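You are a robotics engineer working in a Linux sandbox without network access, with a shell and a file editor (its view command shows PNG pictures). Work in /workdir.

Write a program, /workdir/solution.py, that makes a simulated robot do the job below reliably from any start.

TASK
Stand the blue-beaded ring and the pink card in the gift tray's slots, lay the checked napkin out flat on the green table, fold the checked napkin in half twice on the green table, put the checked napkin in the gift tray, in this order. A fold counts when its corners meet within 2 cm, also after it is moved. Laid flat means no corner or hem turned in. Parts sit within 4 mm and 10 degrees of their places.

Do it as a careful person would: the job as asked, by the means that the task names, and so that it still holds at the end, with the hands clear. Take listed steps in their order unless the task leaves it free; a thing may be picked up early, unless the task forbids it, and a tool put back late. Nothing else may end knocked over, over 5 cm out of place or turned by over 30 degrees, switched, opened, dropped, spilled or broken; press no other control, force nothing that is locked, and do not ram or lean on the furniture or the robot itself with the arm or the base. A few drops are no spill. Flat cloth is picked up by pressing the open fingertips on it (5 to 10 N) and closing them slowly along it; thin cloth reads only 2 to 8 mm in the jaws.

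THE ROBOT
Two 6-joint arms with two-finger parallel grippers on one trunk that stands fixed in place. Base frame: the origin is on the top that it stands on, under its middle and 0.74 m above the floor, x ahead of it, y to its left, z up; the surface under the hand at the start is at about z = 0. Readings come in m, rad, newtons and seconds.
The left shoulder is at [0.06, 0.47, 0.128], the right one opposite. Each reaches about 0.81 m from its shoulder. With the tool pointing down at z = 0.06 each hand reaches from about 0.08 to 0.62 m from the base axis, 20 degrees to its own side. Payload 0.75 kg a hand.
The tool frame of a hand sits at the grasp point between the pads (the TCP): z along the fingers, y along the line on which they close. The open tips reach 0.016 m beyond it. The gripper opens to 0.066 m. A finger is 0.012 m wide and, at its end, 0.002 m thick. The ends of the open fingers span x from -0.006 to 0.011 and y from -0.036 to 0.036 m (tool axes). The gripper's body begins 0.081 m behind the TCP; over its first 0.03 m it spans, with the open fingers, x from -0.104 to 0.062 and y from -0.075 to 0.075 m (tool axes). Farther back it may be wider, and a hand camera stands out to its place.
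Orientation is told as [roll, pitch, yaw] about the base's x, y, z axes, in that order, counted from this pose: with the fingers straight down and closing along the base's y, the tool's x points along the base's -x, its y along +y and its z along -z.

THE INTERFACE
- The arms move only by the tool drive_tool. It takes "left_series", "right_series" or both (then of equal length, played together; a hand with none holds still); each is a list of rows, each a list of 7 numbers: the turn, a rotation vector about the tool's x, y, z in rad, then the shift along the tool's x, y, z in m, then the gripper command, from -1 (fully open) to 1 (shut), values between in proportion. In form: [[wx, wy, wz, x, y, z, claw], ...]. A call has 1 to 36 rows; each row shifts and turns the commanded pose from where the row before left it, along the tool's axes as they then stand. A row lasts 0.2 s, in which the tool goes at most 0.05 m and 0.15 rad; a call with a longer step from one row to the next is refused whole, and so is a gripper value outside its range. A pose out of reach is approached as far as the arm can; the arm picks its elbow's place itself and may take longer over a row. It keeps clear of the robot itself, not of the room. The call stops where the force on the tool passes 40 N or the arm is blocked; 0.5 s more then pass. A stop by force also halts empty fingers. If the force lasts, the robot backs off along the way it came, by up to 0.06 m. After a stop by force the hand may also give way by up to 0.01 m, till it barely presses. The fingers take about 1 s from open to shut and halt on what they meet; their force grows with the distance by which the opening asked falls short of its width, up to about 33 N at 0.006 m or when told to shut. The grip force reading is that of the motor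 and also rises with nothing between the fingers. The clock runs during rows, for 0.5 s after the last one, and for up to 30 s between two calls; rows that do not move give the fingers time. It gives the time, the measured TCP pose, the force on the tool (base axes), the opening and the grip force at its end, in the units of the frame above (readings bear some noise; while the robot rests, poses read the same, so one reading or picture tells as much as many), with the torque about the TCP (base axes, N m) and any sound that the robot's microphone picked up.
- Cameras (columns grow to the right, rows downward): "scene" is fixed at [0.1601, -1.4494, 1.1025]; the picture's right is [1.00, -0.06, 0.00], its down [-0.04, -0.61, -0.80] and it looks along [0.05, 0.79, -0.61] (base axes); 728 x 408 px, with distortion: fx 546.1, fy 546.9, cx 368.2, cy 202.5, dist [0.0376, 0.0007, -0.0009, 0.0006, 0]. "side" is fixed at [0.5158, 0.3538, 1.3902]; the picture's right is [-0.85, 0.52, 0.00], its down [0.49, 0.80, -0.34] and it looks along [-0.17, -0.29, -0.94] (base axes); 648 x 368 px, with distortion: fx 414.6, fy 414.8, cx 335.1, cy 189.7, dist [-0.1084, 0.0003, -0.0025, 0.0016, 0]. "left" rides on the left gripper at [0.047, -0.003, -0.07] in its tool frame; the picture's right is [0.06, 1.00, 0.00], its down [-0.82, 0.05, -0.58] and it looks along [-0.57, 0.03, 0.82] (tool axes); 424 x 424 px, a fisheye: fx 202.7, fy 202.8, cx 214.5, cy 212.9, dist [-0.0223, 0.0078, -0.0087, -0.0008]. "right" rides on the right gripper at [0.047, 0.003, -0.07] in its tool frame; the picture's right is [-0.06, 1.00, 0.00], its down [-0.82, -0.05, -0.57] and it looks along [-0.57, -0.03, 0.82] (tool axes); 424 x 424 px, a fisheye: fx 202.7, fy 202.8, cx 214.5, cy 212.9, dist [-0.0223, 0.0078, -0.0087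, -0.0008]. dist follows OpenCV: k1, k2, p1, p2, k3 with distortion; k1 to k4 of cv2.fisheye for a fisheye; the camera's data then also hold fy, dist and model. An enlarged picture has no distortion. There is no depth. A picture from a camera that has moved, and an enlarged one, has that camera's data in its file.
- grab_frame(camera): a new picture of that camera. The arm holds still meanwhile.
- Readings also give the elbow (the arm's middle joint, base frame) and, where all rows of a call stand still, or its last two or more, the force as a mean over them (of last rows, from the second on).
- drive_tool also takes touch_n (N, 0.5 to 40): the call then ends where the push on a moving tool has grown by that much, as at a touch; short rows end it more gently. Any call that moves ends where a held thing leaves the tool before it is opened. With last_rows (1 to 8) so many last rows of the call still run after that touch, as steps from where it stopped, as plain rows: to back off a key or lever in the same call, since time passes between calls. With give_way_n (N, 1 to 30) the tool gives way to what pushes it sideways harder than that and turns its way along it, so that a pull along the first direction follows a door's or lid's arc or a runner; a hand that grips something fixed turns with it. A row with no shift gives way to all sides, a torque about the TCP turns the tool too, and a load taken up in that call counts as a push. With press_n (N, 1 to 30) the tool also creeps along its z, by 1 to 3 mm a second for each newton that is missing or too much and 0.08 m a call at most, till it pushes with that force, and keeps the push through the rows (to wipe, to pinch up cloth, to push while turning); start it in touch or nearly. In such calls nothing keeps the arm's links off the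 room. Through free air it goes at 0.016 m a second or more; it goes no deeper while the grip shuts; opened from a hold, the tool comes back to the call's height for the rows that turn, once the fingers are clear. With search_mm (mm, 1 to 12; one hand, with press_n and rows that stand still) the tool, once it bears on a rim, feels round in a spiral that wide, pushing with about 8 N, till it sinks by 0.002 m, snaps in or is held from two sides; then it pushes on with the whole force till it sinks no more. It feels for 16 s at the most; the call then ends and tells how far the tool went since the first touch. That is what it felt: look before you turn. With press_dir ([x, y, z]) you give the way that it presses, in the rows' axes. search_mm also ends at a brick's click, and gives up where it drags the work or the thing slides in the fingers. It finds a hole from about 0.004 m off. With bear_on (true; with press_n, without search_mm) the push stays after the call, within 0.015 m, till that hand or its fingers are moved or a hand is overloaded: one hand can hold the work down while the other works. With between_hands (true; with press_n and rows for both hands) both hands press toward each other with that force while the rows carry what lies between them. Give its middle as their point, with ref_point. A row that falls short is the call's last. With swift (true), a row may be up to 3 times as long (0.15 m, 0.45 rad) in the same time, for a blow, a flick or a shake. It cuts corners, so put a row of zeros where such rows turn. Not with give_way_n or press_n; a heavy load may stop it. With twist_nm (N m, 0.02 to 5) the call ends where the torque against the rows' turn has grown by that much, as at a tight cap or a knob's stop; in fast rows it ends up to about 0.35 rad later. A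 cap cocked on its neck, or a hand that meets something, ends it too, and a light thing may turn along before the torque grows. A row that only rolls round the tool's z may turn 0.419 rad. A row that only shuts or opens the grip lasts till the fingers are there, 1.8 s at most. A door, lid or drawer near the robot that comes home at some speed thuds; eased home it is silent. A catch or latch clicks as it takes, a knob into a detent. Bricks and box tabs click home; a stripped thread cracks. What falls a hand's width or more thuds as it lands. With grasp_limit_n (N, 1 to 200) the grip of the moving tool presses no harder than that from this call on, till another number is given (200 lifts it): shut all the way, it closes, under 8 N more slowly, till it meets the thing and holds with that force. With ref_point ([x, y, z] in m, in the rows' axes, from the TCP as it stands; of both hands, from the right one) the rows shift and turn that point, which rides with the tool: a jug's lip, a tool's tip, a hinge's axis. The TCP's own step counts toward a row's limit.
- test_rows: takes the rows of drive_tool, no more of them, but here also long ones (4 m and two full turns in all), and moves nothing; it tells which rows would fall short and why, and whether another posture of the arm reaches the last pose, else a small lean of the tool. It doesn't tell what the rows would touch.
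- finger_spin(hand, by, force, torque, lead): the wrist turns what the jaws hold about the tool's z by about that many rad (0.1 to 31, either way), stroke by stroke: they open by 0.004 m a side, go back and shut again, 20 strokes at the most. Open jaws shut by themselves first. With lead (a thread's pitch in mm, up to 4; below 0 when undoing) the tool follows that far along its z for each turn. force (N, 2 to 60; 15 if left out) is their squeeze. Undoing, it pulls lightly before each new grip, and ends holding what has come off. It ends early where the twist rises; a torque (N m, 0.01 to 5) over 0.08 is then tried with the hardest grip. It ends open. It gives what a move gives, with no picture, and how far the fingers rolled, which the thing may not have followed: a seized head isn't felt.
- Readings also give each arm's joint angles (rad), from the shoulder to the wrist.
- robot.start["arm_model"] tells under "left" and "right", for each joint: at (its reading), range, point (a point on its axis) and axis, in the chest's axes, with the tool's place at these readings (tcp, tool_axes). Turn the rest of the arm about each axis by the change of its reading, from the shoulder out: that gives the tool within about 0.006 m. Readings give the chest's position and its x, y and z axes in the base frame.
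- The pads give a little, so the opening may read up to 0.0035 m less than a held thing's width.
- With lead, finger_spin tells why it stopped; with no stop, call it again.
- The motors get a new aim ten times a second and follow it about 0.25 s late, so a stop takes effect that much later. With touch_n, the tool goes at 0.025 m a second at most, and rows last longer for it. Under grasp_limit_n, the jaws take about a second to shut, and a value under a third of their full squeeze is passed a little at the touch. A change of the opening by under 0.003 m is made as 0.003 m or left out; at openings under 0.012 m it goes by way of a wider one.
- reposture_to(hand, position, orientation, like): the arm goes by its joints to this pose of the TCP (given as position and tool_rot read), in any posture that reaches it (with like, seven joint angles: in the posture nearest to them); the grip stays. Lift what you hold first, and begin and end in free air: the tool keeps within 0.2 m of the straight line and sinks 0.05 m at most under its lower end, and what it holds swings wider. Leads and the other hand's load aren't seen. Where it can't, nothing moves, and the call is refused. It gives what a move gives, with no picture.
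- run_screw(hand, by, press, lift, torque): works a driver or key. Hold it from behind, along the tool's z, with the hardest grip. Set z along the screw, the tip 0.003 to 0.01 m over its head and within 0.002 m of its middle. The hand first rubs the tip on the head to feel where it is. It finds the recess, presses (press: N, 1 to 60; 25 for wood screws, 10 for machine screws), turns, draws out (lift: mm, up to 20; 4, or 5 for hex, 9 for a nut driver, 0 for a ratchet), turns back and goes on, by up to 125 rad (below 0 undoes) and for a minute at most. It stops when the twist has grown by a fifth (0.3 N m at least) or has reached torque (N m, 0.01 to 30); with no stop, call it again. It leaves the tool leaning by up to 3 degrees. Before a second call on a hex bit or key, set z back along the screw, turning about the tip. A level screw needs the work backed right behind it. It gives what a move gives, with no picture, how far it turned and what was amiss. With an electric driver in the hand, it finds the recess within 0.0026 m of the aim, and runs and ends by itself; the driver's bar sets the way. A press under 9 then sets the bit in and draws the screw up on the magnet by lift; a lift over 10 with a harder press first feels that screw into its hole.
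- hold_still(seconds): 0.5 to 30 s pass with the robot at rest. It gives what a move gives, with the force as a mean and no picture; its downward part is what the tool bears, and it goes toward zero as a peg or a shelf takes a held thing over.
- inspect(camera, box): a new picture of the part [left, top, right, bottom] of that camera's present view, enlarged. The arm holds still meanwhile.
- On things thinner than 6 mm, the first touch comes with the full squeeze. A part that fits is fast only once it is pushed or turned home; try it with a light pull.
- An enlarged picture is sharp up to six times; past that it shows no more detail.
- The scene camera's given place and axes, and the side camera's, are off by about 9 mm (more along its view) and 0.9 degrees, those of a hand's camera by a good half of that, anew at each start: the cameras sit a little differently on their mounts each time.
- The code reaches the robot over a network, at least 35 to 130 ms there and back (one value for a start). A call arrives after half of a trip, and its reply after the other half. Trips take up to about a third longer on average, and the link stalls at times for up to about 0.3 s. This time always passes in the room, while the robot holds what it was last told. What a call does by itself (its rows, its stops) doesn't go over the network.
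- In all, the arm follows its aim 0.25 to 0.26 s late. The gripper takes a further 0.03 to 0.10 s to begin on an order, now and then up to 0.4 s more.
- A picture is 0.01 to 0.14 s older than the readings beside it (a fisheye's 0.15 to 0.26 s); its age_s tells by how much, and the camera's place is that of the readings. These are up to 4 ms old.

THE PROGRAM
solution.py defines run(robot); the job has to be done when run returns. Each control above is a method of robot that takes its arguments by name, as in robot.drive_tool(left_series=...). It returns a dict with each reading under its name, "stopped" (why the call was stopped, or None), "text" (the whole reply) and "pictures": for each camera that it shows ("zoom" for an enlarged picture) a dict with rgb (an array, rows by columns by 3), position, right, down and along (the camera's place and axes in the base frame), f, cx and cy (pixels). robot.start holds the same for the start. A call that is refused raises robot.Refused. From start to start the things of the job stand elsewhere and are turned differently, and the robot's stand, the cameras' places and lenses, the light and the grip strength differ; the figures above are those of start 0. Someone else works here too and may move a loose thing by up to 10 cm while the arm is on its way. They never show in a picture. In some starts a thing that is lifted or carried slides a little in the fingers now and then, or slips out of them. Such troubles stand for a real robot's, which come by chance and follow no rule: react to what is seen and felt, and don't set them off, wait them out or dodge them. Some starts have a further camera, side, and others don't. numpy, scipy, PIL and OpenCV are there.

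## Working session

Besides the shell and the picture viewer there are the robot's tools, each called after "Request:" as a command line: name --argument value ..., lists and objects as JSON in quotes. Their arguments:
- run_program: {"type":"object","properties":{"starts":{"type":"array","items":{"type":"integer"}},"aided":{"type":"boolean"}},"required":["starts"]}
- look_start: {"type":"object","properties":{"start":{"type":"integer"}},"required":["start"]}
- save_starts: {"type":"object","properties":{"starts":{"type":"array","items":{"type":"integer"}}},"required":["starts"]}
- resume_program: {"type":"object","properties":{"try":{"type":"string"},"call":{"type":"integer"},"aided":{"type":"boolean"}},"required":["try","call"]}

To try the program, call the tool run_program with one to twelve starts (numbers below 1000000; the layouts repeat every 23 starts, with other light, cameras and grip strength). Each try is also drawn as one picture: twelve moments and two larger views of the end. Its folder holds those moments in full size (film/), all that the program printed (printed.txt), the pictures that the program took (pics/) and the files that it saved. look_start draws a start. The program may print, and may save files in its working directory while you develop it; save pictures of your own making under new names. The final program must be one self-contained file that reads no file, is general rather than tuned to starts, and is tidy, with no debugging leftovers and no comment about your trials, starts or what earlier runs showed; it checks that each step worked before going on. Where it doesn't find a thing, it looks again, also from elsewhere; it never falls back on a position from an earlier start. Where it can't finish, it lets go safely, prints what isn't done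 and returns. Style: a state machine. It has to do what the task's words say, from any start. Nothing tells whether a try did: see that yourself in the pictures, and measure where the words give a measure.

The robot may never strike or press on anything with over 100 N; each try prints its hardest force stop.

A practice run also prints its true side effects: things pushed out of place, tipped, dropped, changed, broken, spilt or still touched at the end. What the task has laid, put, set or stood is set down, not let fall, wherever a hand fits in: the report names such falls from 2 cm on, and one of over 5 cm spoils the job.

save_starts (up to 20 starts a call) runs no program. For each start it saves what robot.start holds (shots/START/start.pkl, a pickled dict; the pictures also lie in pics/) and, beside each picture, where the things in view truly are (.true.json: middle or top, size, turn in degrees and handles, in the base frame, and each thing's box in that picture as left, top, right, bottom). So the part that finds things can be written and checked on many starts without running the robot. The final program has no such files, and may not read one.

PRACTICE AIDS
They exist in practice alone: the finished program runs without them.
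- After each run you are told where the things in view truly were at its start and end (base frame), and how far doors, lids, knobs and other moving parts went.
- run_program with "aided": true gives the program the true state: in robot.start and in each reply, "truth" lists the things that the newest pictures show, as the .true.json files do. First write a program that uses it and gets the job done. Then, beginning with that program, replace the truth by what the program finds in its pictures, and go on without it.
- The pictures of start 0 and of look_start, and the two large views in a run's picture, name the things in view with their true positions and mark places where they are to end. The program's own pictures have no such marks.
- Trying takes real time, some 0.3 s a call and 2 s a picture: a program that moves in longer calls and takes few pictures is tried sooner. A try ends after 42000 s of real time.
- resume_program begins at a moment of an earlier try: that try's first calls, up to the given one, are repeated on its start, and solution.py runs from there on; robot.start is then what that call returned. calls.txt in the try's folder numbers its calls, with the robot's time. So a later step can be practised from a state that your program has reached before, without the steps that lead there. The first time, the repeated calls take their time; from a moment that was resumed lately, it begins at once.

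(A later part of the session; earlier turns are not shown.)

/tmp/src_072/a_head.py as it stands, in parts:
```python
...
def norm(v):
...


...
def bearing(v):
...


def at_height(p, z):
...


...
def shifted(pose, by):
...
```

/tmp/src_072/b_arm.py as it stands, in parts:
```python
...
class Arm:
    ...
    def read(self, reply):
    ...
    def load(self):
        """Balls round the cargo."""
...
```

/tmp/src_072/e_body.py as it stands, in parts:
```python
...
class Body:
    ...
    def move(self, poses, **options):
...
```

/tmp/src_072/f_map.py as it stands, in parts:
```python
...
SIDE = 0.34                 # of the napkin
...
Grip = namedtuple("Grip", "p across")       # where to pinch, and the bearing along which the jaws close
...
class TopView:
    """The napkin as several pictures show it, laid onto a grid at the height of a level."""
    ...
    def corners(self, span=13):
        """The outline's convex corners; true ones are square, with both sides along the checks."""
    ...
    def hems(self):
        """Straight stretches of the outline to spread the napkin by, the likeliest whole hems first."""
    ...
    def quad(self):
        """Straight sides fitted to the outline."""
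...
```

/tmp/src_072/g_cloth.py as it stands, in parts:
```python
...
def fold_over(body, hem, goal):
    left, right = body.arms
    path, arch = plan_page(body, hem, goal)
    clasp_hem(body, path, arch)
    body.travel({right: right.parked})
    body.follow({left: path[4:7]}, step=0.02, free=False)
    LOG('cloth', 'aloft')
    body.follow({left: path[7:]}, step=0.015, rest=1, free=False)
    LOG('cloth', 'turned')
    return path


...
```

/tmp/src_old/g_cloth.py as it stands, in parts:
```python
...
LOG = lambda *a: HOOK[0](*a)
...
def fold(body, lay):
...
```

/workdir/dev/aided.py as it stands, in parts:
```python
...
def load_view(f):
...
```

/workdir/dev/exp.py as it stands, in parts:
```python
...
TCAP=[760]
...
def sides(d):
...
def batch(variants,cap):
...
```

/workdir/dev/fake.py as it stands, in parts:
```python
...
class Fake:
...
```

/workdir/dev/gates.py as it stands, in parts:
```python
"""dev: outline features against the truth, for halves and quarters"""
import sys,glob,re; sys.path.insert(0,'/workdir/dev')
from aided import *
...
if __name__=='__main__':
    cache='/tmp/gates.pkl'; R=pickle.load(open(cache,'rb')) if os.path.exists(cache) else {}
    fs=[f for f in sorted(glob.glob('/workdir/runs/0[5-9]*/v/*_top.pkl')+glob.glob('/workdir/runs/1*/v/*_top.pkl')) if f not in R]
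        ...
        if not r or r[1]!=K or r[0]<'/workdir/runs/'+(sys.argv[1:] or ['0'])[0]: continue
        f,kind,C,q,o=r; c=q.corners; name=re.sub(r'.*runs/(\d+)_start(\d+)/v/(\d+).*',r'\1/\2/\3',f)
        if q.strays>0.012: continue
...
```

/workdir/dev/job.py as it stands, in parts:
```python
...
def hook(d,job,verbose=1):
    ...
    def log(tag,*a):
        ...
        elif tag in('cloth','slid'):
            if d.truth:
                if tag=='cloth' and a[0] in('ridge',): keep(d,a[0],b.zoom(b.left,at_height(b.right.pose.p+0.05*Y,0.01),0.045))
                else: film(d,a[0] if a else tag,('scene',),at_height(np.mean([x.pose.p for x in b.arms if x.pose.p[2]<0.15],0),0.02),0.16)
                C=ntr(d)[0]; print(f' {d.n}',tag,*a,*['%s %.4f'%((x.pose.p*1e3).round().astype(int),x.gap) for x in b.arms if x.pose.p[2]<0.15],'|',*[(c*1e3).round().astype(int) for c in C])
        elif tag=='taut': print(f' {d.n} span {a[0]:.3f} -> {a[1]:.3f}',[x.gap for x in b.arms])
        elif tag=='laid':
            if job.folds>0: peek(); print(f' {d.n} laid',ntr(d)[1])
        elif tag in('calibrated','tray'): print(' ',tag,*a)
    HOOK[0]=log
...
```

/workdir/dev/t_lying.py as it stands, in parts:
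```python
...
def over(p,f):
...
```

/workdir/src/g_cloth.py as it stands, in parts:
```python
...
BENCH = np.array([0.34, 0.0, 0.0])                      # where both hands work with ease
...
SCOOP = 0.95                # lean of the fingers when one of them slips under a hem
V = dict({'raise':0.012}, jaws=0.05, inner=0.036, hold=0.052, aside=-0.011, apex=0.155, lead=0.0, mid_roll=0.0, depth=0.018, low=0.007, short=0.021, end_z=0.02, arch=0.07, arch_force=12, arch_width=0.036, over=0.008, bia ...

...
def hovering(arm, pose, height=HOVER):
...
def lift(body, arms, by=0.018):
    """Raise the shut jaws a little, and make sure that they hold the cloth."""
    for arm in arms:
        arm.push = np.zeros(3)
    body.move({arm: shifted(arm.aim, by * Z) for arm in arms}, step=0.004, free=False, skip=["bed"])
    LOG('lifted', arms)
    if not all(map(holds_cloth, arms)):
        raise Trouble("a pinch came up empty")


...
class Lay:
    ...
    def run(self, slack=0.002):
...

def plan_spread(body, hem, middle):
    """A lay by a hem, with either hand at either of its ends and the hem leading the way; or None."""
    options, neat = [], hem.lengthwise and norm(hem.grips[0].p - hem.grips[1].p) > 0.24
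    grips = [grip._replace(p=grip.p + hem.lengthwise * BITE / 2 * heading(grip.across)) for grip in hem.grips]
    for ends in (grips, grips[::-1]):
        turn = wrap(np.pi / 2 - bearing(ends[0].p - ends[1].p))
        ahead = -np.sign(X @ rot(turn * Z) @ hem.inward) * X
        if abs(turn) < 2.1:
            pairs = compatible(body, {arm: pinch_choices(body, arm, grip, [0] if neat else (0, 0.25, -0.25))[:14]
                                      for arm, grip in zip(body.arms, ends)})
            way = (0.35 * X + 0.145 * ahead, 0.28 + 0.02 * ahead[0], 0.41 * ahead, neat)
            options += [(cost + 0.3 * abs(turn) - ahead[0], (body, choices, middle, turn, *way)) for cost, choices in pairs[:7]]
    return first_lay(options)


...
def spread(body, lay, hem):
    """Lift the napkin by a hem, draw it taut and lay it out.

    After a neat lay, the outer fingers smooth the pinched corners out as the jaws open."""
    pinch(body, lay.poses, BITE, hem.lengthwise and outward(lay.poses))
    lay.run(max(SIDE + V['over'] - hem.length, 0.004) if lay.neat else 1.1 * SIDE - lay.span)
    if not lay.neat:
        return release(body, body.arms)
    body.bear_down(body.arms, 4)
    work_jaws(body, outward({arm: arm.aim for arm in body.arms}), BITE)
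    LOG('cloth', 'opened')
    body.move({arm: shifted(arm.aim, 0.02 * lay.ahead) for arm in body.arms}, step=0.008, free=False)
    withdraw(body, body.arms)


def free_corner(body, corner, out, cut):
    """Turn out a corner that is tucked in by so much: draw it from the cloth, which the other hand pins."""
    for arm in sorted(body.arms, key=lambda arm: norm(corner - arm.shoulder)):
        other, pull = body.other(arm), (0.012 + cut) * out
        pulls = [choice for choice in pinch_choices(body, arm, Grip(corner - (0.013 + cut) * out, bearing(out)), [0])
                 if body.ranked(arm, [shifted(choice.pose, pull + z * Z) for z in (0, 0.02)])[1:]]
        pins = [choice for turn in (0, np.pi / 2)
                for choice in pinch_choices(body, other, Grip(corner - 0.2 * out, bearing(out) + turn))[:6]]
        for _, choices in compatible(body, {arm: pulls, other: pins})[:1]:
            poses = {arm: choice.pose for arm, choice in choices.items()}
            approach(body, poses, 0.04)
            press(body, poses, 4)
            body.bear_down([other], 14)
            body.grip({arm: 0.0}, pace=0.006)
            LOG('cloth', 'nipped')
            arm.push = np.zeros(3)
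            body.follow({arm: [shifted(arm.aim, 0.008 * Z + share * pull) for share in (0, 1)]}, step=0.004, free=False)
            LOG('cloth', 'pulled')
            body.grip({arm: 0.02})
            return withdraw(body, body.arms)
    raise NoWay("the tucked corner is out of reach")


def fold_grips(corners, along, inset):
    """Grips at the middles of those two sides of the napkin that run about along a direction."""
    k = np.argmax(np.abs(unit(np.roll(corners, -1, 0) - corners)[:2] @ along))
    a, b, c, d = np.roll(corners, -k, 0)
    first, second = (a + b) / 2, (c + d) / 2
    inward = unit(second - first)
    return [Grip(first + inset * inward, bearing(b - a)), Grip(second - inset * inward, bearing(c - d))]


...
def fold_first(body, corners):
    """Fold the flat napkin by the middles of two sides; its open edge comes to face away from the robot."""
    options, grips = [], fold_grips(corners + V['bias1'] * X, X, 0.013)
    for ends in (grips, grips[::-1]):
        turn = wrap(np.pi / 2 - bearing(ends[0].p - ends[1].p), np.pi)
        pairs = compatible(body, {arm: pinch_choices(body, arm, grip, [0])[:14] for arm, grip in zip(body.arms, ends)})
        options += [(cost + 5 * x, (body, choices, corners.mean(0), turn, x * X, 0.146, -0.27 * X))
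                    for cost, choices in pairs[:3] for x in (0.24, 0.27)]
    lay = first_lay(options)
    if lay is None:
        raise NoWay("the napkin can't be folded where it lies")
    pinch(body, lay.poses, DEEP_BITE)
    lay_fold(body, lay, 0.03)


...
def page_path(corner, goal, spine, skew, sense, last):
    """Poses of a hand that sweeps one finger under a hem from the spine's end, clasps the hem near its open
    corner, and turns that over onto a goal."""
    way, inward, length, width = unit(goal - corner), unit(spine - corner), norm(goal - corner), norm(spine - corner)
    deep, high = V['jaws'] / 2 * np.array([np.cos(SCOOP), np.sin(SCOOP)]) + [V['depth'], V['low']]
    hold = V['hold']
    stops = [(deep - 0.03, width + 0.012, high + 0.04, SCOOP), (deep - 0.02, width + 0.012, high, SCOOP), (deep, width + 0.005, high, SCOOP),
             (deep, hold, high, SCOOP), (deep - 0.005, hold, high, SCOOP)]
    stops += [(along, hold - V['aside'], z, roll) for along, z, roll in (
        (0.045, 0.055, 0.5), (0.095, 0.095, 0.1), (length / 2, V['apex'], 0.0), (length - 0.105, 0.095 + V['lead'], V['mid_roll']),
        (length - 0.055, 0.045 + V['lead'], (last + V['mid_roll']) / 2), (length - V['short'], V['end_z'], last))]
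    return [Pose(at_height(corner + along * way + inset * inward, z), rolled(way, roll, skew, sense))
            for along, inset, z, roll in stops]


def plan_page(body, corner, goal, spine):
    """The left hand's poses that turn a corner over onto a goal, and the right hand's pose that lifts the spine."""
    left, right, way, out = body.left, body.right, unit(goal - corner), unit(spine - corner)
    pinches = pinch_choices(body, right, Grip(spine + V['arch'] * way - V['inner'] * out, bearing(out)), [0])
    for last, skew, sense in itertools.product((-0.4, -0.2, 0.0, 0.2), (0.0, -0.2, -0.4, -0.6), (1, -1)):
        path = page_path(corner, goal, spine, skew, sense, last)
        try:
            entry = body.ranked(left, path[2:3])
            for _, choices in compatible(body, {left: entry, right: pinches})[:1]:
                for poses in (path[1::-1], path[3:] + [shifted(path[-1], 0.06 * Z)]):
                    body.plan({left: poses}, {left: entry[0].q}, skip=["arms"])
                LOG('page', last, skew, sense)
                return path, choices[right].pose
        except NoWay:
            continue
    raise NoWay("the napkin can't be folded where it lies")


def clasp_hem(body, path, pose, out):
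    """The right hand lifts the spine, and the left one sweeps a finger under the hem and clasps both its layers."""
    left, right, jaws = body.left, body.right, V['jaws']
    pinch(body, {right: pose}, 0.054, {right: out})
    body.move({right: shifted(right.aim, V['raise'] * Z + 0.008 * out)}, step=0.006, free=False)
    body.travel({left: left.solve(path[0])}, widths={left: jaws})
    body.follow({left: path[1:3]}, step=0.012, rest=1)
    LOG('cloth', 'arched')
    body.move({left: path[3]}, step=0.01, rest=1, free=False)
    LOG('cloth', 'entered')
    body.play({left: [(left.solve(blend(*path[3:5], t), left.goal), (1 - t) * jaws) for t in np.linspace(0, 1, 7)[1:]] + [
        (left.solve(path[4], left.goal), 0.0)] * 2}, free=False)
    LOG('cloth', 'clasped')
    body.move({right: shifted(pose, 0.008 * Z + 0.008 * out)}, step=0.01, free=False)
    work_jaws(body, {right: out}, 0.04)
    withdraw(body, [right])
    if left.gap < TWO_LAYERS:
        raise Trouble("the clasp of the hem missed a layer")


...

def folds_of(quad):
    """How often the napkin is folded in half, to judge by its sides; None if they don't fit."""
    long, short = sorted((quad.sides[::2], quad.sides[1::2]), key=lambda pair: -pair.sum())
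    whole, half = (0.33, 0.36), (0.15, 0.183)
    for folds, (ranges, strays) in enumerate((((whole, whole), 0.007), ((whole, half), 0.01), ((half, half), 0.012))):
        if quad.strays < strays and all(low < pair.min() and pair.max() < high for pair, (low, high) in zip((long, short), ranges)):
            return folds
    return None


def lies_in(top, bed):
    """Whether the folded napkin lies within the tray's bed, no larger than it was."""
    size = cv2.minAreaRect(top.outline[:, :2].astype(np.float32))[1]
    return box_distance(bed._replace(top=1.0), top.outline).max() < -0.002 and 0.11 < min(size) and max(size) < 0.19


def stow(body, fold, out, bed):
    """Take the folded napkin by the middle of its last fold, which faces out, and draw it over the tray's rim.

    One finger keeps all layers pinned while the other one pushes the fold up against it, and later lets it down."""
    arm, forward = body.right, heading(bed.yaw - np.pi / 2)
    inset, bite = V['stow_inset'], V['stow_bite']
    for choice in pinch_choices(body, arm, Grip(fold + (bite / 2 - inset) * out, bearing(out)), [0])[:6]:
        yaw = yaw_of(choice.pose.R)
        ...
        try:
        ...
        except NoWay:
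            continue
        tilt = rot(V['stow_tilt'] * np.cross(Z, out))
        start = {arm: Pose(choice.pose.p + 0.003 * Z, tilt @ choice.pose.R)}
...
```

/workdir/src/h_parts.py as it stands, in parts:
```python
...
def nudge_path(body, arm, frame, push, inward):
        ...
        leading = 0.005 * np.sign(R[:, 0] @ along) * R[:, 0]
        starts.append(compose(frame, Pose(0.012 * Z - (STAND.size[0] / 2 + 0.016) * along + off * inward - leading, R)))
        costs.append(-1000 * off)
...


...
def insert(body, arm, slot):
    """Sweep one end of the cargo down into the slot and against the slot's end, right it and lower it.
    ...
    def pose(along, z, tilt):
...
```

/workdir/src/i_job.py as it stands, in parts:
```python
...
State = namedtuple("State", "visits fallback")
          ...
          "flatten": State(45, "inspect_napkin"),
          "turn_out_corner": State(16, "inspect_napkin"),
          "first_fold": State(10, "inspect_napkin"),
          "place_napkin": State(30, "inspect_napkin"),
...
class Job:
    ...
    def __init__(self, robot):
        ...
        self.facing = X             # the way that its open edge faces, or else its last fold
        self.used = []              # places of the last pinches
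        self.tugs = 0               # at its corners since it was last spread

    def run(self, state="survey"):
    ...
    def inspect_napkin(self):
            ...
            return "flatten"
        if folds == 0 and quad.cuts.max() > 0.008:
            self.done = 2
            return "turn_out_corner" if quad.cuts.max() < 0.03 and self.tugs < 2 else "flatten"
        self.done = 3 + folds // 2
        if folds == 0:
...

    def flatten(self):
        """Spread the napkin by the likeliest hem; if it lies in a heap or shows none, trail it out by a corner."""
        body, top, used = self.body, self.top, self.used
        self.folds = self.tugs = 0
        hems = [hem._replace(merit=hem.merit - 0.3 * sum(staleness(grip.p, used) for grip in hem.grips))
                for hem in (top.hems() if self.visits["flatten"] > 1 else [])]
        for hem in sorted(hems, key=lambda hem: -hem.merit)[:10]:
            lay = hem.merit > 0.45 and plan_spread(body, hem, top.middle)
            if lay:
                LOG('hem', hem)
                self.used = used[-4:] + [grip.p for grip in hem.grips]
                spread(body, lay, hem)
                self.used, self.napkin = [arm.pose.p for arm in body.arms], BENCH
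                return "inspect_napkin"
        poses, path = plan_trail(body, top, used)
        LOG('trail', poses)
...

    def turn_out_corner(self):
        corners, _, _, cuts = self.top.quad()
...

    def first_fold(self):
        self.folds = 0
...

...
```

```bash
cd /workdir && cp -r src bak/src_076 && python - <<'E'
import re
p='src/g_cloth.py'; s=open(p).read()
def rep(a,b,n=1):
    global s
    assert s.count(a)>=1,a
    s=s.replace(a,b) if n==0 else s.replace(a,b,n)
rep(s[s.index("V = dict("):s.index("\n",s.index("V = dict("))],"""CLASP = 0.05                # the jaws' opening for that
V = {}  # dev""")
rep("""    body.move({arm: shifted(arm.aim, by * Z) for arm in arms}, step=0.004, free=False, skip=["bed"])""",
    """    body.move({arm: hovering(arm, arm.aim, by) for arm in arms}, step=0.004, free=False, skip=["bed", "arms"])""")
rep('''def plan_spread(body, hem, middle):
    """A lay by a hem, with either hand at either of its ends and the hem leading the way; or None."""
    options, neat = [], hem.lengthwise and norm(hem.grips[0].p - hem.grips[1].p) > 0.24''',
'''def plan_spread(body, hem, middle, flip):
    """A lay by a hem, with either hand at either of its ends; or None. With flip, the napkin's other face comes up."""
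    options, neat = [], hem.lengthwise and norm(hem.grips[0].p - hem.grips[1].p) > 0.24 and not flip''')
rep("ahead = -np.sign(X @ rot(turn * Z) @ hem.inward) * X","ahead = (1 if flip else -1) * np.sign(X @ rot(turn * Z) @ hem.inward) * X")
rep("lay.run(max(SIDE + V['over'] - hem.length, 0.004) if lay.neat else 1.1 * SIDE - lay.span)",
    "lay.run(max(SIDE + 0.008 - hem.length, 0.004) if hem.lengthwise and lay.span > 0.24 else 1.1 * SIDE - lay.span)")
a=s.index("def free_corner"); b=s.index("def fold_grips"); s=s[:a]+s[b:]
rep("corners + V['bias1'] * X","corners + 0.002 * X")
a=s.index("    deep, high = V['jaws']"); b=s.index("    return [Pose(at_height(corner + along * way")
s=s[:a]+'''    deep, high = CLASP / 2 * np.array([np.cos(SCOOP), np.sin(SCOOP)]) + [0.018, 0.007]
    stops = [(deep - 0.03, width + 0.012, high + 0.04, SCOOP), (deep - 0.02, width + 0.012, high, SCOOP),
             (deep, width + 0.005, high, SCOOP), (deep, 0.052, high, SCOOP), (deep - 0.005, 0.052, high, SCOOP)]
    stops += [(along, 0.063, z, roll) for along, z, roll in (
        (0.045, 0.055, 0.5), (0.095, 0.095, 0.1), (length / 2, 0.155, 0.0), (length - 0.105, 0.095, 0.0),
        (length - 0.055, 0.045, last / 2), (length - 0.021, 0.02, last))]
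'''+s[b:]
rep("Grip(spine + V['arch'] * way - V['inner'] * out, bearing(out))","Grip(spine + 0.07 * way - 0.036 * out, bearing(out))")
rep("    left, right, jaws = body.left, body.right, V['jaws']\n","    left, right = body.arms\n")
rep("V['raise'] * Z","0.012 * Z")
rep("widths={left: jaws}","widths={left: CLASP}")
rep("(1 - t) * jaws)","(1 - t) * CLASP)")
rep("inset, bite = V['stow_inset'], V['stow_bite']","inset, bite = 0.04, 0.054")
rep("V['stow_tilt']","0.08")
a=s.index("def folds_of"); b=s.index("def lies_in")
s=s[:a]+'''def folds_of(quad):
    """How often the napkin is folded in half, to judge by its outline; None if that fits no neat fold."""
    pairs = sorted((quad.sides[::2], quad.sides[1::2]), key=lambda pair: -pair.sum())
    for folds, (ranges, strays, cuts) in enumerate(OUTLINES):
        if quad.strays < strays and quad.cuts.max() < cuts and all(
                low < pair.min() and pair.max() < high for pair, (low, high) in zip(pairs, ranges)):
            return folds
    return None


'''+s[b:]
rep("V = {}  # dev","""V = {}  # dev

# For the flat, the halved and the quartered napkin: the ranges of its long and its short sides, how far its outline
# may stray from them, and how far it may stay from their corners.
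OUTLINES = [([(0.33, 0.36), (0.33, 0.36)], 0.007, 0.008),
            ([(0.33, 0.354), (0.16, 0.18)], 0.0055, 0.014),
            ([(0.16, 0.184), (0.155, 0.184)], 0.005, 0.015)]""")
rep('''def lies_in(top''','''def has_ear(quad):
    """Whether the napkin lies open but for a tucked corner."""
    return folds_of(quad._replace(cuts=quad.cuts / 5)) == 0 and folds_of(quad) is None


def lies_in(top''')
assert "V[" not in s
open(p,'w').write(s)

p='src/i_job.py'; s=open(p).read()
rep('''          "turn_out_corner": State(16, "inspect_napkin"),\n''','')
rep("        self.tugs = 0               # at its corners since it was last spread\n","        self.ears = 0               # lays with this face up that left a corner tucked in\n")
rep('''        if folds == 0 and quad.cuts.max() > 0.008:
            self.done = 2
            return "turn_out_corner" if quad.cuts.max() < 0.03 and self.tugs < 2 else "flatten"
''','')
rep('''trail it out by a corner."""
        body, top, used = self.body, self.top, self.used
        self.folds = self.tugs = 0
''','''trail it out by a corner.

        A corner that curls under tucks itself in at every lay, so then the napkin is turned over."""
        body, top, used = self.body, self.top, self.used
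        self.folds, self.ears = 0, self.ears + has_ear(top.quad())
        flip = self.ears > 1
''')
rep("plan_spread(body, hem, top.middle)","plan_spread(body, hem, top.middle, flip)")
rep("""                LOG('hem', hem)
""","""                LOG('hem', hem)
                LOG('flip', flip)
""")
rep("""                self.used, self.napkin = [arm.pose.p for arm in body.arms], BENCH
""","""                self.used, self.napkin = [arm.pose.p for arm in body.arms], BENCH
                self.ears *= not flip
""")
rep("""        self.used = []
        return "inspect_napkin"
""","""        self.used, self.ears = [], 0
        return "inspect_napkin"
""")
a=s.index("    def turn_out_corner"); b=s.index("    def first_fold"); s=s[:a]+s[b:]
open(p,'w').write(s)

p='dev/job.py'; s=open(p).read()
rep("        elif tag in('calibrated','tray')","        elif tag=='flip':\n            if a[0]: print(f' {d.n} FLIP')\n        elif tag in('calibrated','tray')")
open(p,'w').write(s)
p='dev/sum.py'; s=open(p).read()
rep("        elif re.match(r'\\d+ trail',l)","        elif re.match(r'\\d+ FLIP',l): out.append('FLIP')\n        elif re.match(r'\\d+ trail',l)")
open(p,'w').write(s)
E
python - <<'E'
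import pickle,sys,re
sys.path.insert(0,'/workdir/dev')
from aided import *
R=pickle.load(open('/tmp/gates.pkl','rb'))
for r in R.values():
    if not r: continue
    f,kind,C,q,o=r
    if q.strays>0.008: continue
    D=np.sort(norm(C[:,None]-C),1)
    print(re.sub(r'.*runs/(\d+)_start(\d+)/v/(\d+).*',r'\1/\2/\3',f),kind,folds_of(q),(q.sides*1e3).round().astype(int),round(q.strays*1e3,1),(q.cuts*1e3).round().astype(int),round(1e3*(D[:,1].max() if kind==1 else D.max())))
E
```

```text
058/6/127 1 1 [345 170 346 172] 2.7 [4 1 5 8] 8
059/6/127 1 1 [345 170 346 172] 3.1 [4 1 6 7] 8
059/6/139 1 1 [346 166 342 169] 3.8 [2 1 3 6] 7
059/6/168 2 2 [167 176 169 177] 2.3 [11 10  2  5] 23
059/6/179 2 2 [180 164 174 176] 3.1 [10 11  5  5] 22
059/6/201 2 None [167 145 174 181] 3.9 [9 2 6 9] 16
060/6/127 1 1 [346 171 346 172] 2.7 [3 1 6 7] 8
061/6/127 1 1 [346 171 346 172] 2.7 [3 1 6 7] 8
062/47/396 1 1 [173 343 173 350] 3.3 [9 9 7 1] 20
062/47/407 1 1 [349 164 339 170] 3.7 [1 4 8 9] 20
062/49/246 1 1 [345 173 343 173] 3.0 [3 1 7 4] 12
062/49/257 1 1 [348 167 338 166] 2.5 [2 1 5 2] 12
062/49/287 2 None [172 178 210 190] 3.9 [ 2  5  9 34] 57
062/53/249 1 1 [174 346 176 341] 3.7 [3 4 8 3] 12
062/53/260 1 1 [349 165 349 168] 3.2 [3 1 4 4] 12
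062/53/391 1 None [168 342 178 343] 6.0 [8 4 4 6] 22
062/53/403 1 None [352 159 343 169] 5.4 [5 7 2 3] 22
062/54/248 1 1 [346 173 348 176] 1.9 [ 2  2 10  4] 8
062/54/260 1 1 [343 170 343 175] 3.0 [1 2 8 4] 8
062/55/274 1 1 [346 173 340 174] 4.1 [3 4 7 6] 8
062/55/285 1 1 [347 165 342 165] 3.6 [1 1 7 4] 8
062/55/315 2 None [170 181 202 197] 3.1 [ 5  8 10 34] 56
062/55/332 2 None [160 177 204 203] 2.9 [ 5  7 10 38] 58
062/55/425 1 None [343 176 363 163] 6.8 [11  3 12 13] 31
062/55/467 1 None [346 173 359 170] 3.2 [ 4  5  8 20] 30
062/55/478 1 None [347 171 359 172] 3.4 [ 6  7  8 19] 30
062/55/507 2 None [161 181 202 187] 3.2 [ 7  5 15 25] 47
062/56/249 1 1 [174 344 174 342] 2.3 [2 6 6 5] 8
062/56/260 1 1 [344 165 343 172] 2.3 [4 1 7 5] 8
062/56/381 1 1 [172 346 175 345] 2.9 [ 5 10  4  3] 11
062/56/392 1 1 [347 163 344 175] 3.5 [7 1 8 4] 10
062/57/307 1 1 [174 345 172 342] 3.5 [2 4 8 2] 13
062/57/318 1 1 [346 171 342 173] 3.3 [4 5 4 5] 12
062/57/444 1 1 [173 346 174 339] 4.4 [ 8 10  5  2] 26
062/57/455 1 1 [167 345 163 341] 4.2 [5 1 5 7] 26
062/57/484 2 None [174 187 201 168] 7.6 [ 4  5 30  1] 63
065/6/127 1 1 [345 170 346 173] 2.7 [4 1 5 8] 8
065/6/139 1 1 [174 339 168 342] 4.5 [1 5 7 1] 8
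066/6/174 2 2 [171 173 178 176] 2.0 [9 1 7 3] 130
073/6/165 2 2 [171 171 179 161] 5.0 [ 5 12  3  3] 135
073/6/177 2 None [177 173 166 169] 5.3 [16  5  5  2] 140
074/6/167 2 2 [175 168 177 175] 2.4 [12  4  2  3] 11
075/6/166 2 2 [170 169 179 168] 2.3 [2 2 4 4] 17
076/6/179 2 2 [174 174 180 174] 2.3 [ 6  7  4 13] 11
076/6/191 2 2 [166 175 175 173] 2.4 [ 6  3  3 10] 11
076/6/211 2 2 [165 165 162 167] 2.7 [7 2 4 1] 12
```

```bash
cd /workdir && cat > /tmp/t_dry2.py <<'E'
import sys; sys.path[:0]=['/workdir','/workdir/dev','/workdir/src']
from job import *
from fake import Fake
import g_cloth
def load(s,n):
    b,pics,C=load_view(f'/workdir/runs/032_start{s}/v/{n:03d}_top.pkl'); tv=TopView(pics,b.room)
    r=Fake(s%23); r.body=b; b.robot=r
    for a in b.arms: a.cargo=None
    return b,tv,r
for s,n in((23,201),(23,248),(37,268),(44,321),(34,225)):
  for flip in (False,True):
    b,tv,r=load(s,n); t=time.time()
    for h in tv.hems()[:10]:
        lay=plan_spread(b,h,tv.middle,flip)
        if lay: break
    spread(b,lay,h); print(s,n,'ear',has_ear(tv.quad()),'spread',flip,h.lengthwise,h.inward.round(1),lay.neat,lay.ahead,round(r.t),'cpu',round(time.time()-t,1))
  b,tv,r=load(s,n); q=tv.quad()
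  if folds_of(q)==0:
        t=time.time(); fold_first(b,q.corners); print('  fold',round(r.t),round(time.time()-t,1))
E
cd /tmp && python /tmp/t_dry2.py 2>&1 | tail -20; cd /workdir; cat solution.py | head -30; cat dev/drylab.py
```

```text
23 201 ear False spread False True [-0.1  1.   0. ] True [1. 0. 0.] 38 cpu 1.4
23 201 ear False spread True True [-0.1  1.   0. ] False [1. 0. 0.] 39 cpu 1.6
23 248 ear False spread False True [-1. -0.  0.] True [1. 0. 0.] 38 cpu 1.3
23 248 ear False spread True True [-1. -0.  0.] False [-1. -0. -0.] 34 cpu 1.2
37 268 ear True spread False True [ 0. -1.  0.] True [-1. -0. -0.] 37 cpu 1.5
37 268 ear True spread True True [ 0. -1.  0.] False [1. 0. 0.] 36 cpu 1.9
44 321 ear True spread False True [-1.  -0.1  0. ] True [1. 0. 0.] 38 cpu 2.4
44 321 ear True spread True True [-1.  -0.1  0. ] False [-1. -0. -0.] 35 cpu 1.3
34 225 ear True spread False True [-0. -1.  0.] True [-1. -0. -0.] 40 cpu 1.5
34 225 ear True spread True True [-0. -1.  0.] False [1. 0. 0.] 38 cpu 1.7
import sys; sys.path.insert(0,'/workdir/dev')
from clasp import *
@guarded
def run(robot):
    d,b,job=at_view(robot,'/workdir/runs/074_start6/v/167_top.pkl',2,heading(0.79),'/workdir/runs/012_start6/fold0.pkl')
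    job.napkin=job.top.middle; near,far=job.top.across(job.facing); job.facing=unit(near-far)
    i_job.STATES.update({k:State(0,None) for k in('flatten','block_back')})
    Job.finish=lambda s:None
    job.run('place_napkin'); film(d,'end',('scene',),[0.3,-0.33,0.02],0.15); report(d)
import sys,os; sys.path[:0]=['/workdir','/workdir/dev','/workdir/src']
os.environ['RUN']=sys.argv[1]; os.makedirs('/tmp/dry',exist_ok=True); os.chdir('/tmp/dry')
from fake import *
import solution
r=Fake(int(sys.argv[2]) if sys.argv[2:] else 6); r.start['truth']=[]; solution.run(r); print('robot time',r.t)
```

```bash
cd /workdir && cat > solution.py <<'E'
import sys; sys.path.insert(0,'/workdir/dev')
from exp import *
TCAP[0]=800
run=batch({s:{} for s in range(58,70)},40)
E
```

```text
(no output)
```

Request:
run_program --starts '[58,59,60,61,62,63,64,65,66,67,68,69]' --aided true

```text
start 58: the program ran to its end; ended at 862 s after 493 calls; force stops 0; side effects: none; picture: runs/077_start58/film.png
truly, at the start (base frame, m): blue-beaded ring middle [0.236, 0.13, 0.018], turned 8.0 degrees; pink card middle [0.198, 0.443, 0.038], turned -73.0 degrees; checked napkin middle [0.469, 0.321, 0.021], its own corners [[0.354, 0.323, 0.007], [0.438, 0.234, 0.001], [0.497, 0.236, 0.038], [0.481, 0.441, 0.005]], 23% lying open; green table top [0.33, 0.005, 0.0], turned -90.0 degrees; gift tray top [0.305, -0.33, 0.005], turned -90.0 degrees; gift tray middle [0.33, -0.33, 0.016], turned -90.0 degrees; ring block middle [0.252, 0.222, 0.015], turned -103.0 degrees; card stand middle [0.199, 0.443, 0.013], turned -73.0 degrees; pink votive middle [0.28, -0.85, 0.03], turned -90.0 degrees; pane block middle [0.142, -0.775, 0.013], turned -90.0 degrees
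truly, at the end (base frame, m): blue-beaded ring middle [0.453, -0.269, 0.051], turned -90.0 degrees; pink card middle [0.452, -0.389, 0.043], turned 90.0 degrees; checked napkin middle [0.355, 0.018, 0.005], its own corners [[0.194, -0.123, 0.001], [0.234, 0.1, 0.001], [0.5, 0.005, 0.001], [0.521, -0.1, 0.019]], 61% lying open; green table top [0.33, 0.005, 0.0], turned -90.0 degrees; gift tray top [0.305, -0.33, 0.005], turned -90.0 degrees; gift tray middle [0.33, -0.33, 0.016], turned -90.0 degrees; card stand middle [0.205, 0.433, 0.013], turned -70.0 degrees; ring block middle [0.251, 0.223, 0.015], turned -103.0 degrees

start 59: the program ran to its end; ended at 824 s after 474 calls; force stops 0; side effects: none; picture: runs/077_start59/film.png
truly, at the start (base frame, m): blue-beaded ring middle [0.105, 0.123, 0.038], turned 71.0 degrees; pink card middle [0.221, 0.31, 0.038], turned -123.0 degrees; checked napkin middle [0.398, 0.346, 0.023], its own corners [[0.303, 0.371, 0.016], [0.363, 0.281, 0.001], [0.351, 0.29, 0.002], [0.479, 0.46, 0.001]], 21% lying open; green table top [0.33, 0.005, 0.0], turned -90.0 degrees; gift tray top [0.305, -0.33, 0.005], turned -90.0 degrees; card stand middle [0.222, 0.31, 0.013], turned -123.0 degrees; ring block middle [0.087, 0.204, 0.015], turned -108.0 degrees; gift tray middle [0.33, -0.33, 0.016], turned -90.0 degrees
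truly, at the end (base frame, m): blue-beaded ring middle [0.451, -0.27, 0.051], turned -90.0 degrees; pink card middle [0.45, -0.39, 0.043], turned -90.0 degrees; checked napkin middle [0.347, 0.002, 0.001], its own corners [[0.526, 0.162, 0.009], [0.202, 0.165, 0.001], [0.166, -0.162, 0.001], [0.493, -0.155, 0.001]], 99% lying open; green table top [0.33, 0.005, 0.0], turned -90.0 degrees; gift tray top [0.302, -0.33, 0.005], turned -90.0 degrees; gift tray middle [0.327, -0.33, 0.016], turned -90.0 degrees; card stand middle [0.22, 0.31, 0.013], turned -123.0 degrees; fretwork pane middle [0.142, -0.7, 0.053], turned 0.0 degrees; fretwork pane middle [0.142, -0.75, 0.053], turned 0.0 degrees; ring block middle [0.087, 0.204, 0.015], turned -108.0 degrees

start 60: the program ran to its end; ended at 894 s after 503 calls; force stops 0; side effects: none; picture: runs/077_start60/film.png
truly, at the start (base frame, m): blue-beaded ring middle [0.122, 0.279, 0.038], turned -109.0 degrees; pink card middle [0.303, 0.461, 0.038], turned -98.0 degrees; checked napkin middle [0.377, 0.292, 0.024], its own corners [[0.292, 0.347, 0.001], [0.303, 0.234, 0.001], [0.319, 0.251, 0.008], [0.514, 0.358, 0.006]], 21% lying open; green table top [0.33, 0.005, 0.0], turned -90.0 degrees; gift tray top [0.305, -0.33, 0.005], turned -90.0 degrees; gift tray middle [0.33, -0.33, 0.016], turned -90.0 degrees; card stand middle [0.304, 0.461, 0.013], turned -98.0 degrees; ring block middle [0.21, 0.275, 0.015], turned -90.0 degrees; fretwork pane middle [0.142, -0.7, 0.053], turned 0.0 degrees; fretwork pane middle [0.142, -0.75, 0.053], turned 0.0 degrees; pink votive middle [0.28, -0.85, 0.03], turned -90.0 degrees; pane block middle [0.142, -0.775, 0.013], turned -90.0 degrees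; fretwork pane middle [0.142, -0.8, 0.053], turned 0.0 degrees
truly, at the end (base frame, m): blue-beaded ring middle [0.452, -0.274, 0.051], turned 89.0 degrees; pink card middle [0.451, -0.395, 0.051], turned 89.0 degrees; checked napkin middle [0.339, -0.001, 0.005], its own corners [[0.5, 0.122, 0.001], [0.205, 0.113, 0.001], [0.18, -0.173, 0.001], [0.491, -0.127, 0.001]], 83% lying open; green table top [0.33, 0.005, 0.0], turned -90.0 degrees; gift tray top [0.304, -0.332, 0.005], turned -91.0 degrees; gift tray middle [0.329, -0.333, 0.016], turned -91.0 degrees; ring block middle [0.21, 0.275, 0.015], turned -90.0 degrees; fretwork pane middle [0.142, -0.7, 0.053], turned 0.0 degrees; fretwork pane middle [0.142, -0.75, 0.053], turned 0.0 degrees

start 61: the program ran to its end; ended at 825 s after 510 calls; force stops 0; side effects: none; picture: runs/077_start61/film.png
truly, at the start (base frame, m): blue-beaded ring middle [0.087, 0.217, 0.038], turned 177.0 degrees; pink card middle [0.257, 0.444, 0.038], turned -51.0 degrees; checked napkin middle [0.426, 0.271, 0.022], its own corners [[0.341, 0.341, 0.001], [0.37, 0.213, 0.001], [0.39, 0.226, 0.025], [0.544, 0.361, 0.001]], 21% lying open; green table top [0.33, 0.005, 0.0], turned -90.0 degrees; gift tray top [0.305, -0.33, 0.005], turned -90.0 degrees; card stand middle [0.258, 0.444, 0.013], turned -51.0 degrees; ring block middle [0.123, 0.29, 0.015], turned -74.0 degrees; gift tray middle [0.33, -0.33, 0.016], turned -90.0 degrees
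truly, at the end (base frame, m): blue-beaded ring middle [0.454, -0.27, 0.051], turned 90.0 degrees; pink card middle [0.454, -0.39, 0.043], turned 90.0 degrees; checked napkin middle [0.324, 0.001, 0.005], its own corners [[0.484, -0.078, 0.013], [0.193, -0.078, 0.001], [0.199, -0.072, 0.001], [0.491, -0.079, 0.004]], 43% lying open; green table top [0.33, 0.005, 0.0], turned -90.0 degrees; gift tray top [0.306, -0.33, 0.005], turned -90.0 degrees; card stand middle [0.256, 0.443, 0.013], turned -50.0 degrees; gift tray middle [0.331, -0.33, 0.016], turned -90.0 degrees; ring block middle [0.123, 0.29, 0.015], turned -74.0 degrees; fretwork pane middle [0.142, -0.7, 0.053], turned 0.0 degrees; fretwork pane middle [0.142, -0.75, 0.053], turned 0.0 degrees

start 62: the program ran to its end; ended at 889 s after 505 calls; force stops 0; side effects: none; picture: runs/077_start62/film.png
truly, at the start (base frame, m): blue-beaded ring middle [0.129, 0.232, 0.038], turned -4.0 degrees; pink card middle [0.18, 0.417, 0.038], turned -123.0 degrees; checked napkin middle [0.391, 0.37, 0.023], its own corners [[0.298, 0.409, 0.031], [0.341, 0.32, 0.001], [0.354, 0.296, 0.045], [0.473, 0.469, 0.001]], 24% lying open; green table top [0.33, 0.005, 0.0], turned -90.0 degrees; gift tray top [0.305, -0.33, 0.005], turned -90.0 degrees; gift tray middle [0.33, -0.33, 0.016], turned -90.0 degrees; ring block middle [0.21, 0.275, 0.015], turned -90.0 degrees; card stand middle [0.181, 0.416, 0.013], turned -123.0 degrees; fretwork pane middle [0.142, -0.7, 0.053], turned 0.0 degrees; fretwork pane middle [0.142, -0.75, 0.053], turned 0.0 degrees; pink votive middle [0.28, -0.85, 0.03], turned -90.0 degrees; pane block middle [0.142, -0.775, 0.013], turned -90.0 degrees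; fretwork pane middle [0.142, -0.8, 0.053], turned 0.0 degrees
truly, at the end (base frame, m): blue-beaded ring middle [0.447, -0.271, 0.051], turned -91.0 degrees; pink card middle [0.444, -0.392, 0.051], turned -90.0 degrees; checked napkin middle [0.355, -0.008, 0.004], its own corners [[0.524, 0.165, 0.001], [0.214, 0.121, 0.001], [0.183, -0.167, 0.011], [0.496, -0.146, 0.002]], 95% lying open; green table top [0.33, 0.005, 0.0], turned -90.0 degrees; gift tray top [0.299, -0.33, 0.005], turned -91.0 degrees; gift tray middle [0.324, -0.33, 0.016], turned -91.0 degrees; ring block middle [0.21, 0.275, 0.015], turned -90.0 degrees; fretwork pane middle [0.142, -0.7, 0.053], turned 0.0 degrees; fretwork pane middle [0.142, -0.75, 0.053], turned 0.0 degrees

start 63: the program ran to its end; ended at 934 s after 542 calls; force stops 0; side effects: none; picture: runs/077_start63/film.png
truly, at the start (base frame, m): blue-beaded ring middle [0.248, 0.139, 0.039], turned -7.0 degrees; pink card middle [0.264, 0.425, 0.038], turned -82.0 degrees; checked napkin middle [0.438, 0.286, 0.022], its own corners [[0.333, 0.329, 0.015], [0.385, 0.227, 0.001], [0.41, 0.24, 0.036], [0.557, 0.358, 0.001]], 24% lying open; green table top [0.33, 0.005, 0.0], turned -90.0 degrees; gift tray top [0.305, -0.33, 0.005], turned -90.0 degrees; ring block middle [0.313, 0.164, 0.015], turned -103.0 degrees; card stand middle [0.266, 0.425, 0.013], turned -82.0 degrees; gift tray middle [0.33, -0.33, 0.016], turned -90.0 degrees
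truly, at the end (base frame, m): blue-beaded ring middle [0.452, -0.27, 0.051], turned -90.0 degrees; pink card middle [0.451, -0.393, 0.051], turned -90.0 degrees; checked napkin middle [0.352, 0.017, 0.007], its own corners [[0.518, -0.162, 0.001], [0.194, -0.123, 0.001], [0.205, 0.196, 0.001], [0.524, 0.181, 0.011]], 94% lying open; green table top [0.33, 0.005, 0.0], turned -90.0 degrees; gift tray top [0.305, -0.331, 0.005], turned -90.0 degrees; gift tray middle [0.33, -0.331, 0.016], turned -90.0 degrees; ring block middle [0.313, 0.164, 0.015], turned -102.0 degrees; fretwork pane middle [0.142, -0.7, 0.053], turned 0.0 degrees; fretwork pane middle [0.142, -0.75, 0.053], turned 0.0 degrees

start 64: the program ran to its end; ended at 850 s after 377 calls; force stops 0; side effects: none; picture: runs/077_start64/film.png
truly, at the start (base frame, m): blue-beaded ring middle [0.115, 0.335, 0.038], turned -174.0 degrees; pink card middle [0.235, 0.383, 0.038], turned -79.0 degrees; checked napkin middle [0.355, 0.204, 0.019], its own corners [[0.243, 0.252, 0.004], [0.309, 0.145, 0.001], [0.301, 0.096, 0.001], [0.473, 0.299, 0.005]], 29% lying open; green table top [0.33, -0.045, 0.0], turned -90.0 degrees; gift tray top [0.305, -0.38, 0.005], turned -90.0 degrees; ring block middle [0.21, 0.225, 0.015], turned -90.0 degrees; card stand middle [0.236, 0.384, 0.013], turned -79.0 degrees; gift tray middle [0.33, -0.38, 0.016], turned -90.0 degrees
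truly, at the end (base frame, m): blue-beaded ring middle [0.228, -0.096, 0.037], turned -99.0 degrees; pink card middle [0.235, 0.383, 0.038], turned -79.0 degrees; checked napkin middle [0.454, 0.173, 0.015], its own corners [[0.383, 0.145, 0.001], [0.344, 0.063, 0.001], [0.447, 0.184, 0.025], [0.454, 0.216, 0.001]], 29% lying open; green table top [0.33, -0.045, 0.0], turned -90.0 degrees; gift tray top [0.305, -0.38, 0.005], turned -90.0 degrees; gift tray middle [0.33, -0.38, 0.016], turned -90.0 degrees; card stand middle [0.236, 0.384, 0.013], turned -79.0 degrees; ring block middle [0.21, 0.225, 0.015], turned -90.0 degrees; fretwork pane middle [0.142, -0.75, 0.053], turned 0.0 degrees

start 65: the program ran to its end; ended at 911 s after 509 calls; force stops 0; side effects: none; picture: runs/077_start65/film.png
truly, at the start (base frame, m): blue-beaded ring middle [0.257, 0.087, 0.038], turned -21.0 degrees; pink card middle [0.216, 0.324, 0.038], turned -57.0 degrees; checked napkin middle [0.4, 0.391, 0.023], its own corners [[0.292, 0.426, 0.012], [0.349, 0.319, 0.001], [0.36, 0.377, 0.057], [0.497, 0.496, 0.001]], 22% lying open; green table top [0.33, 0.005, 0.0], turned -90.0 degrees; gift tray top [0.305, -0.33, 0.005], turned -90.0 degrees; ring block middle [0.322, 0.155, 0.015], turned -90.0 degrees; card stand middle [0.217, 0.325, 0.013], turned -57.0 degrees; gift tray middle [0.33, -0.33, 0.016], turned -90.0 degrees
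truly, at the end (base frame, m): blue-beaded ring middle [0.451, -0.27, 0.051], turned 89.0 degrees; pink card middle [0.449, -0.389, 0.051], turned -91.0 degrees; checked napkin middle [0.396, 0.023, 0.01], its own corners [[0.24, -0.079, 0.001], [0.427, -0.142, 0.002], [0.443, 0.187, 0.002], [0.284, 0.152, 0.026]], 61% lying open; green table top [0.33, 0.005, 0.0], turned -90.0 degrees; gift tray top [0.303, -0.329, 0.005], turned -91.0 degrees; gift tray middle [0.328, -0.329, 0.016], turned -91.0 degrees; ring block middle [0.324, 0.155, 0.015], turned -87.0 degrees; fretwork pane middle [0.142, -0.7, 0.053], turned 0.0 degrees; fretwork pane middle [0.142, -0.75, 0.053], turned 0.0 degrees

start 66: the program ran to its end; ended at 923 s after 493 calls; force stops 0; side effects: none; picture: runs/077_start66/film.png
truly, at the start (base frame, m): blue-beaded ring middle [0.265, 0.112, 0.038], turned -115.0 degrees; pink card middle [0.185, 0.388, 0.038], turned -125.0 degrees; checked napkin middle [0.419, 0.386, 0.022], its own corners [[0.31, 0.443, 0.001], [0.37, 0.322, 0.001], [0.394, 0.283, 0.025], [0.525, 0.455, 0.001]], 26% lying open; green table top [0.33, 0.005, 0.0], turned -90.0 degrees; gift tray top [0.305, -0.33, 0.005], turned -90.0 degrees; card stand middle [0.186, 0.387, 0.013], turned -125.0 degrees; ring block middle [0.258, 0.202, 0.015], turned -109.0 degrees; gift tray middle [0.33, -0.33, 0.016], turned -90.0 degrees
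truly, at the end (base frame, m): blue-beaded ring middle [0.454, -0.272, 0.051], turned -90.0 degrees; pink card middle [0.456, -0.391, 0.051], turned -89.0 degrees; checked napkin middle [0.334, 0.001, 0.005], its own corners [[0.506, -0.159, 0.001], [0.46, 0.144, 0.004], [0.18, 0.161, 0.007], [0.173, -0.17, 0.002]], 92% lying open; green table top [0.33, 0.005, 0.0], turned -90.0 degrees; gift tray top [0.307, -0.334, 0.005], turned -90.0 degrees; gift tray middle [0.332, -0.334, 0.016], turned -90.0 degrees; ring block middle [0.262, 0.209, 0.015], turned -108.0 degrees; fretwork pane middle [0.142, -0.7, 0.053], turned 0.0 degrees; fretwork pane middle [0.142, -0.75, 0.053], turned 0.0 degrees

start 67: the program ran to its end; ended at 811 s after 439 calls; force stops 0; side effects: none; picture: runs/077_start67/film.png
truly, at the start (base frame, m): blue-beaded ring middle [0.129, 0.223, 0.038], turned -34.0 degrees; pink card middle [0.2, 0.405, 0.038], turned -114.0 degrees; checked napkin middle [0.4, 0.399, 0.025], its own corners [[0.289, 0.405, 0.011], [0.37, 0.327, 0.001], [0.392, 0.331, 0.035], [0.458, 0.508, 0.001]], 25% lying open; green table top [0.33, 0.005, 0.0], turned -90.0 degrees; gift tray top [0.305, -0.33, 0.005], turned -90.0 degrees; gift tray middle [0.33, -0.33, 0.016], turned -90.0 degrees; ring block middle [0.21, 0.275, 0.015], turned -90.0 degrees; card stand middle [0.201, 0.405, 0.013], turned -114.0 degrees; fretwork pane middle [0.142, -0.7, 0.053], turned 0.0 degrees; pink votive middle [0.28, -0.85, 0.03], turned -90.0 degrees; pane block middle [0.142, -0.775, 0.013], turned -90.0 degrees
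truly, at the end (base frame, m): blue-beaded ring middle [0.451, -0.27, 0.051], turned 90.0 degrees; pink card middle [0.452, -0.39, 0.043], turned 90.0 degrees; checked napkin middle [0.343, 0.002, 0.004], its own corners [[0.187, -0.167, 0.001], [0.175, 0.167, 0.002], [0.488, 0.066, 0.001], [0.49, -0.114, 0.001]], 84% lying open; green table top [0.33, 0.005, 0.0], turned -90.0 degrees; gift tray top [0.304, -0.33, 0.005], turned -90.0 degrees; card stand middle [0.24, 0.404, 0.013], turned -99.0 degrees; gift tray middle [0.329, -0.33, 0.016], turned -90.0 degrees; ring block middle [0.21, 0.275, 0.015], turned -89.0 degrees; fretwork pane middle [0.142, -0.7, 0.053], turned 0.0 degrees

start 68: the program ran to its end; ended at 913 s after 521 calls; force stops 0; side effects: none; picture: runs/077_start68/film.png
truly, at the start (base frame, m): blue-beaded ring middle [0.147, 0.152, 0.038], turned 71.0 degrees; pink card middle [0.26, 0.465, 0.038], turned -96.0 degrees; checked napkin middle [0.42, 0.358, 0.021], its own corners [[0.327, 0.362, 0.022], [0.375, 0.268, 0.001], [0.383, 0.305, 0.002], [0.493, 0.472, 0.001]], 22% lying open; green table top [0.33, 0.005, 0.0], turned -90.0 degrees; gift tray top [0.305, -0.33, 0.005], turned -90.0 degrees; ring block middle [0.16, 0.25, 0.015], turned -57.0 degrees; card stand middle [0.261, 0.465, 0.013], turned -96.0 degrees; gift tray middle [0.33, -0.33, 0.016], turned -90.0 degrees
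truly, at the end (base frame, m): blue-beaded ring middle [0.448, -0.272, 0.051], turned -90.0 degrees; pink card middle [0.448, -0.393, 0.043], turned 89.0 degrees; checked napkin middle [0.346, 0.01, 0.004], its own corners [[0.183, -0.148, 0.001], [0.493, -0.146, 0.001], [0.518, 0.181, 0.001], [0.177, 0.175, 0.011]], 95% lying open; green table top [0.33, 0.005, 0.0], turned -90.0 degrees; gift tray top [0.301, -0.332, 0.005], turned -90.0 degrees; gift tray middle [0.326, -0.332, 0.016], turned -90.0 degrees; ring block middle [0.16, 0.25, 0.015], turned -57.0 degrees; fretwork pane middle [0.142, -0.7, 0.053], turned 0.0 degrees; fretwork pane middle [0.142, -0.75, 0.053], turned 0.0 degrees

start 69: the program ran to its end; ended at 852 s after 482 calls; force stops 0; side effects: none; picture: runs/077_start69/film.png
truly, at the start (base frame, m): blue-beaded ring middle [0.344, 0.049, 0.038], turned 157.0 degrees; pink card middle [0.259, 0.402, 0.038], turned -91.0 degrees; checked napkin middle [0.381, 0.286, 0.021], its own corners [[0.273, 0.307, 0.006], [0.342, 0.221, 0.001], [0.334, 0.231, 0.017], [0.461, 0.41, 0.001]], 25% lying open; green table top [0.33, -0.045, 0.0], turned -90.0 degrees; gift tray top [0.305, -0.38, 0.005], turned -90.0 degrees; ring block middle [0.322, 0.143, 0.015], turned -116.0 degrees; card stand middle [0.26, 0.402, 0.013], turned -91.0 degrees; gift tray middle [0.33, -0.38, 0.016], turned -90.0 degrees
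truly, at the end (base frame, m): blue-beaded ring middle [0.452, -0.319, 0.051], turned 90.0 degrees; pink card middle [0.453, -0.44, 0.043], turned -90.0 degrees; checked napkin middle [0.343, 0.002, 0.001], its own corners [[0.177, 0.184, 0.001], [0.168, -0.151, 0.001], [0.509, -0.18, 0.001], [0.524, 0.16, 0.005]], 100% lying open; green table top [0.33, -0.045, 0.0], turned -90.0 degrees; gift tray top [0.305, -0.379, 0.005], turned -90.0 degrees; gift tray middle [0.33, -0.379, 0.016], turned -90.0 degrees; card stand middle [0.261, 0.403, 0.013], turned -91.0 degrees; ring block middle [0.32, 0.142, 0.016], turned -116.0 degrees; fretwork pane middle [0.142, -0.75, 0.053], turned 0.0 degrees
```

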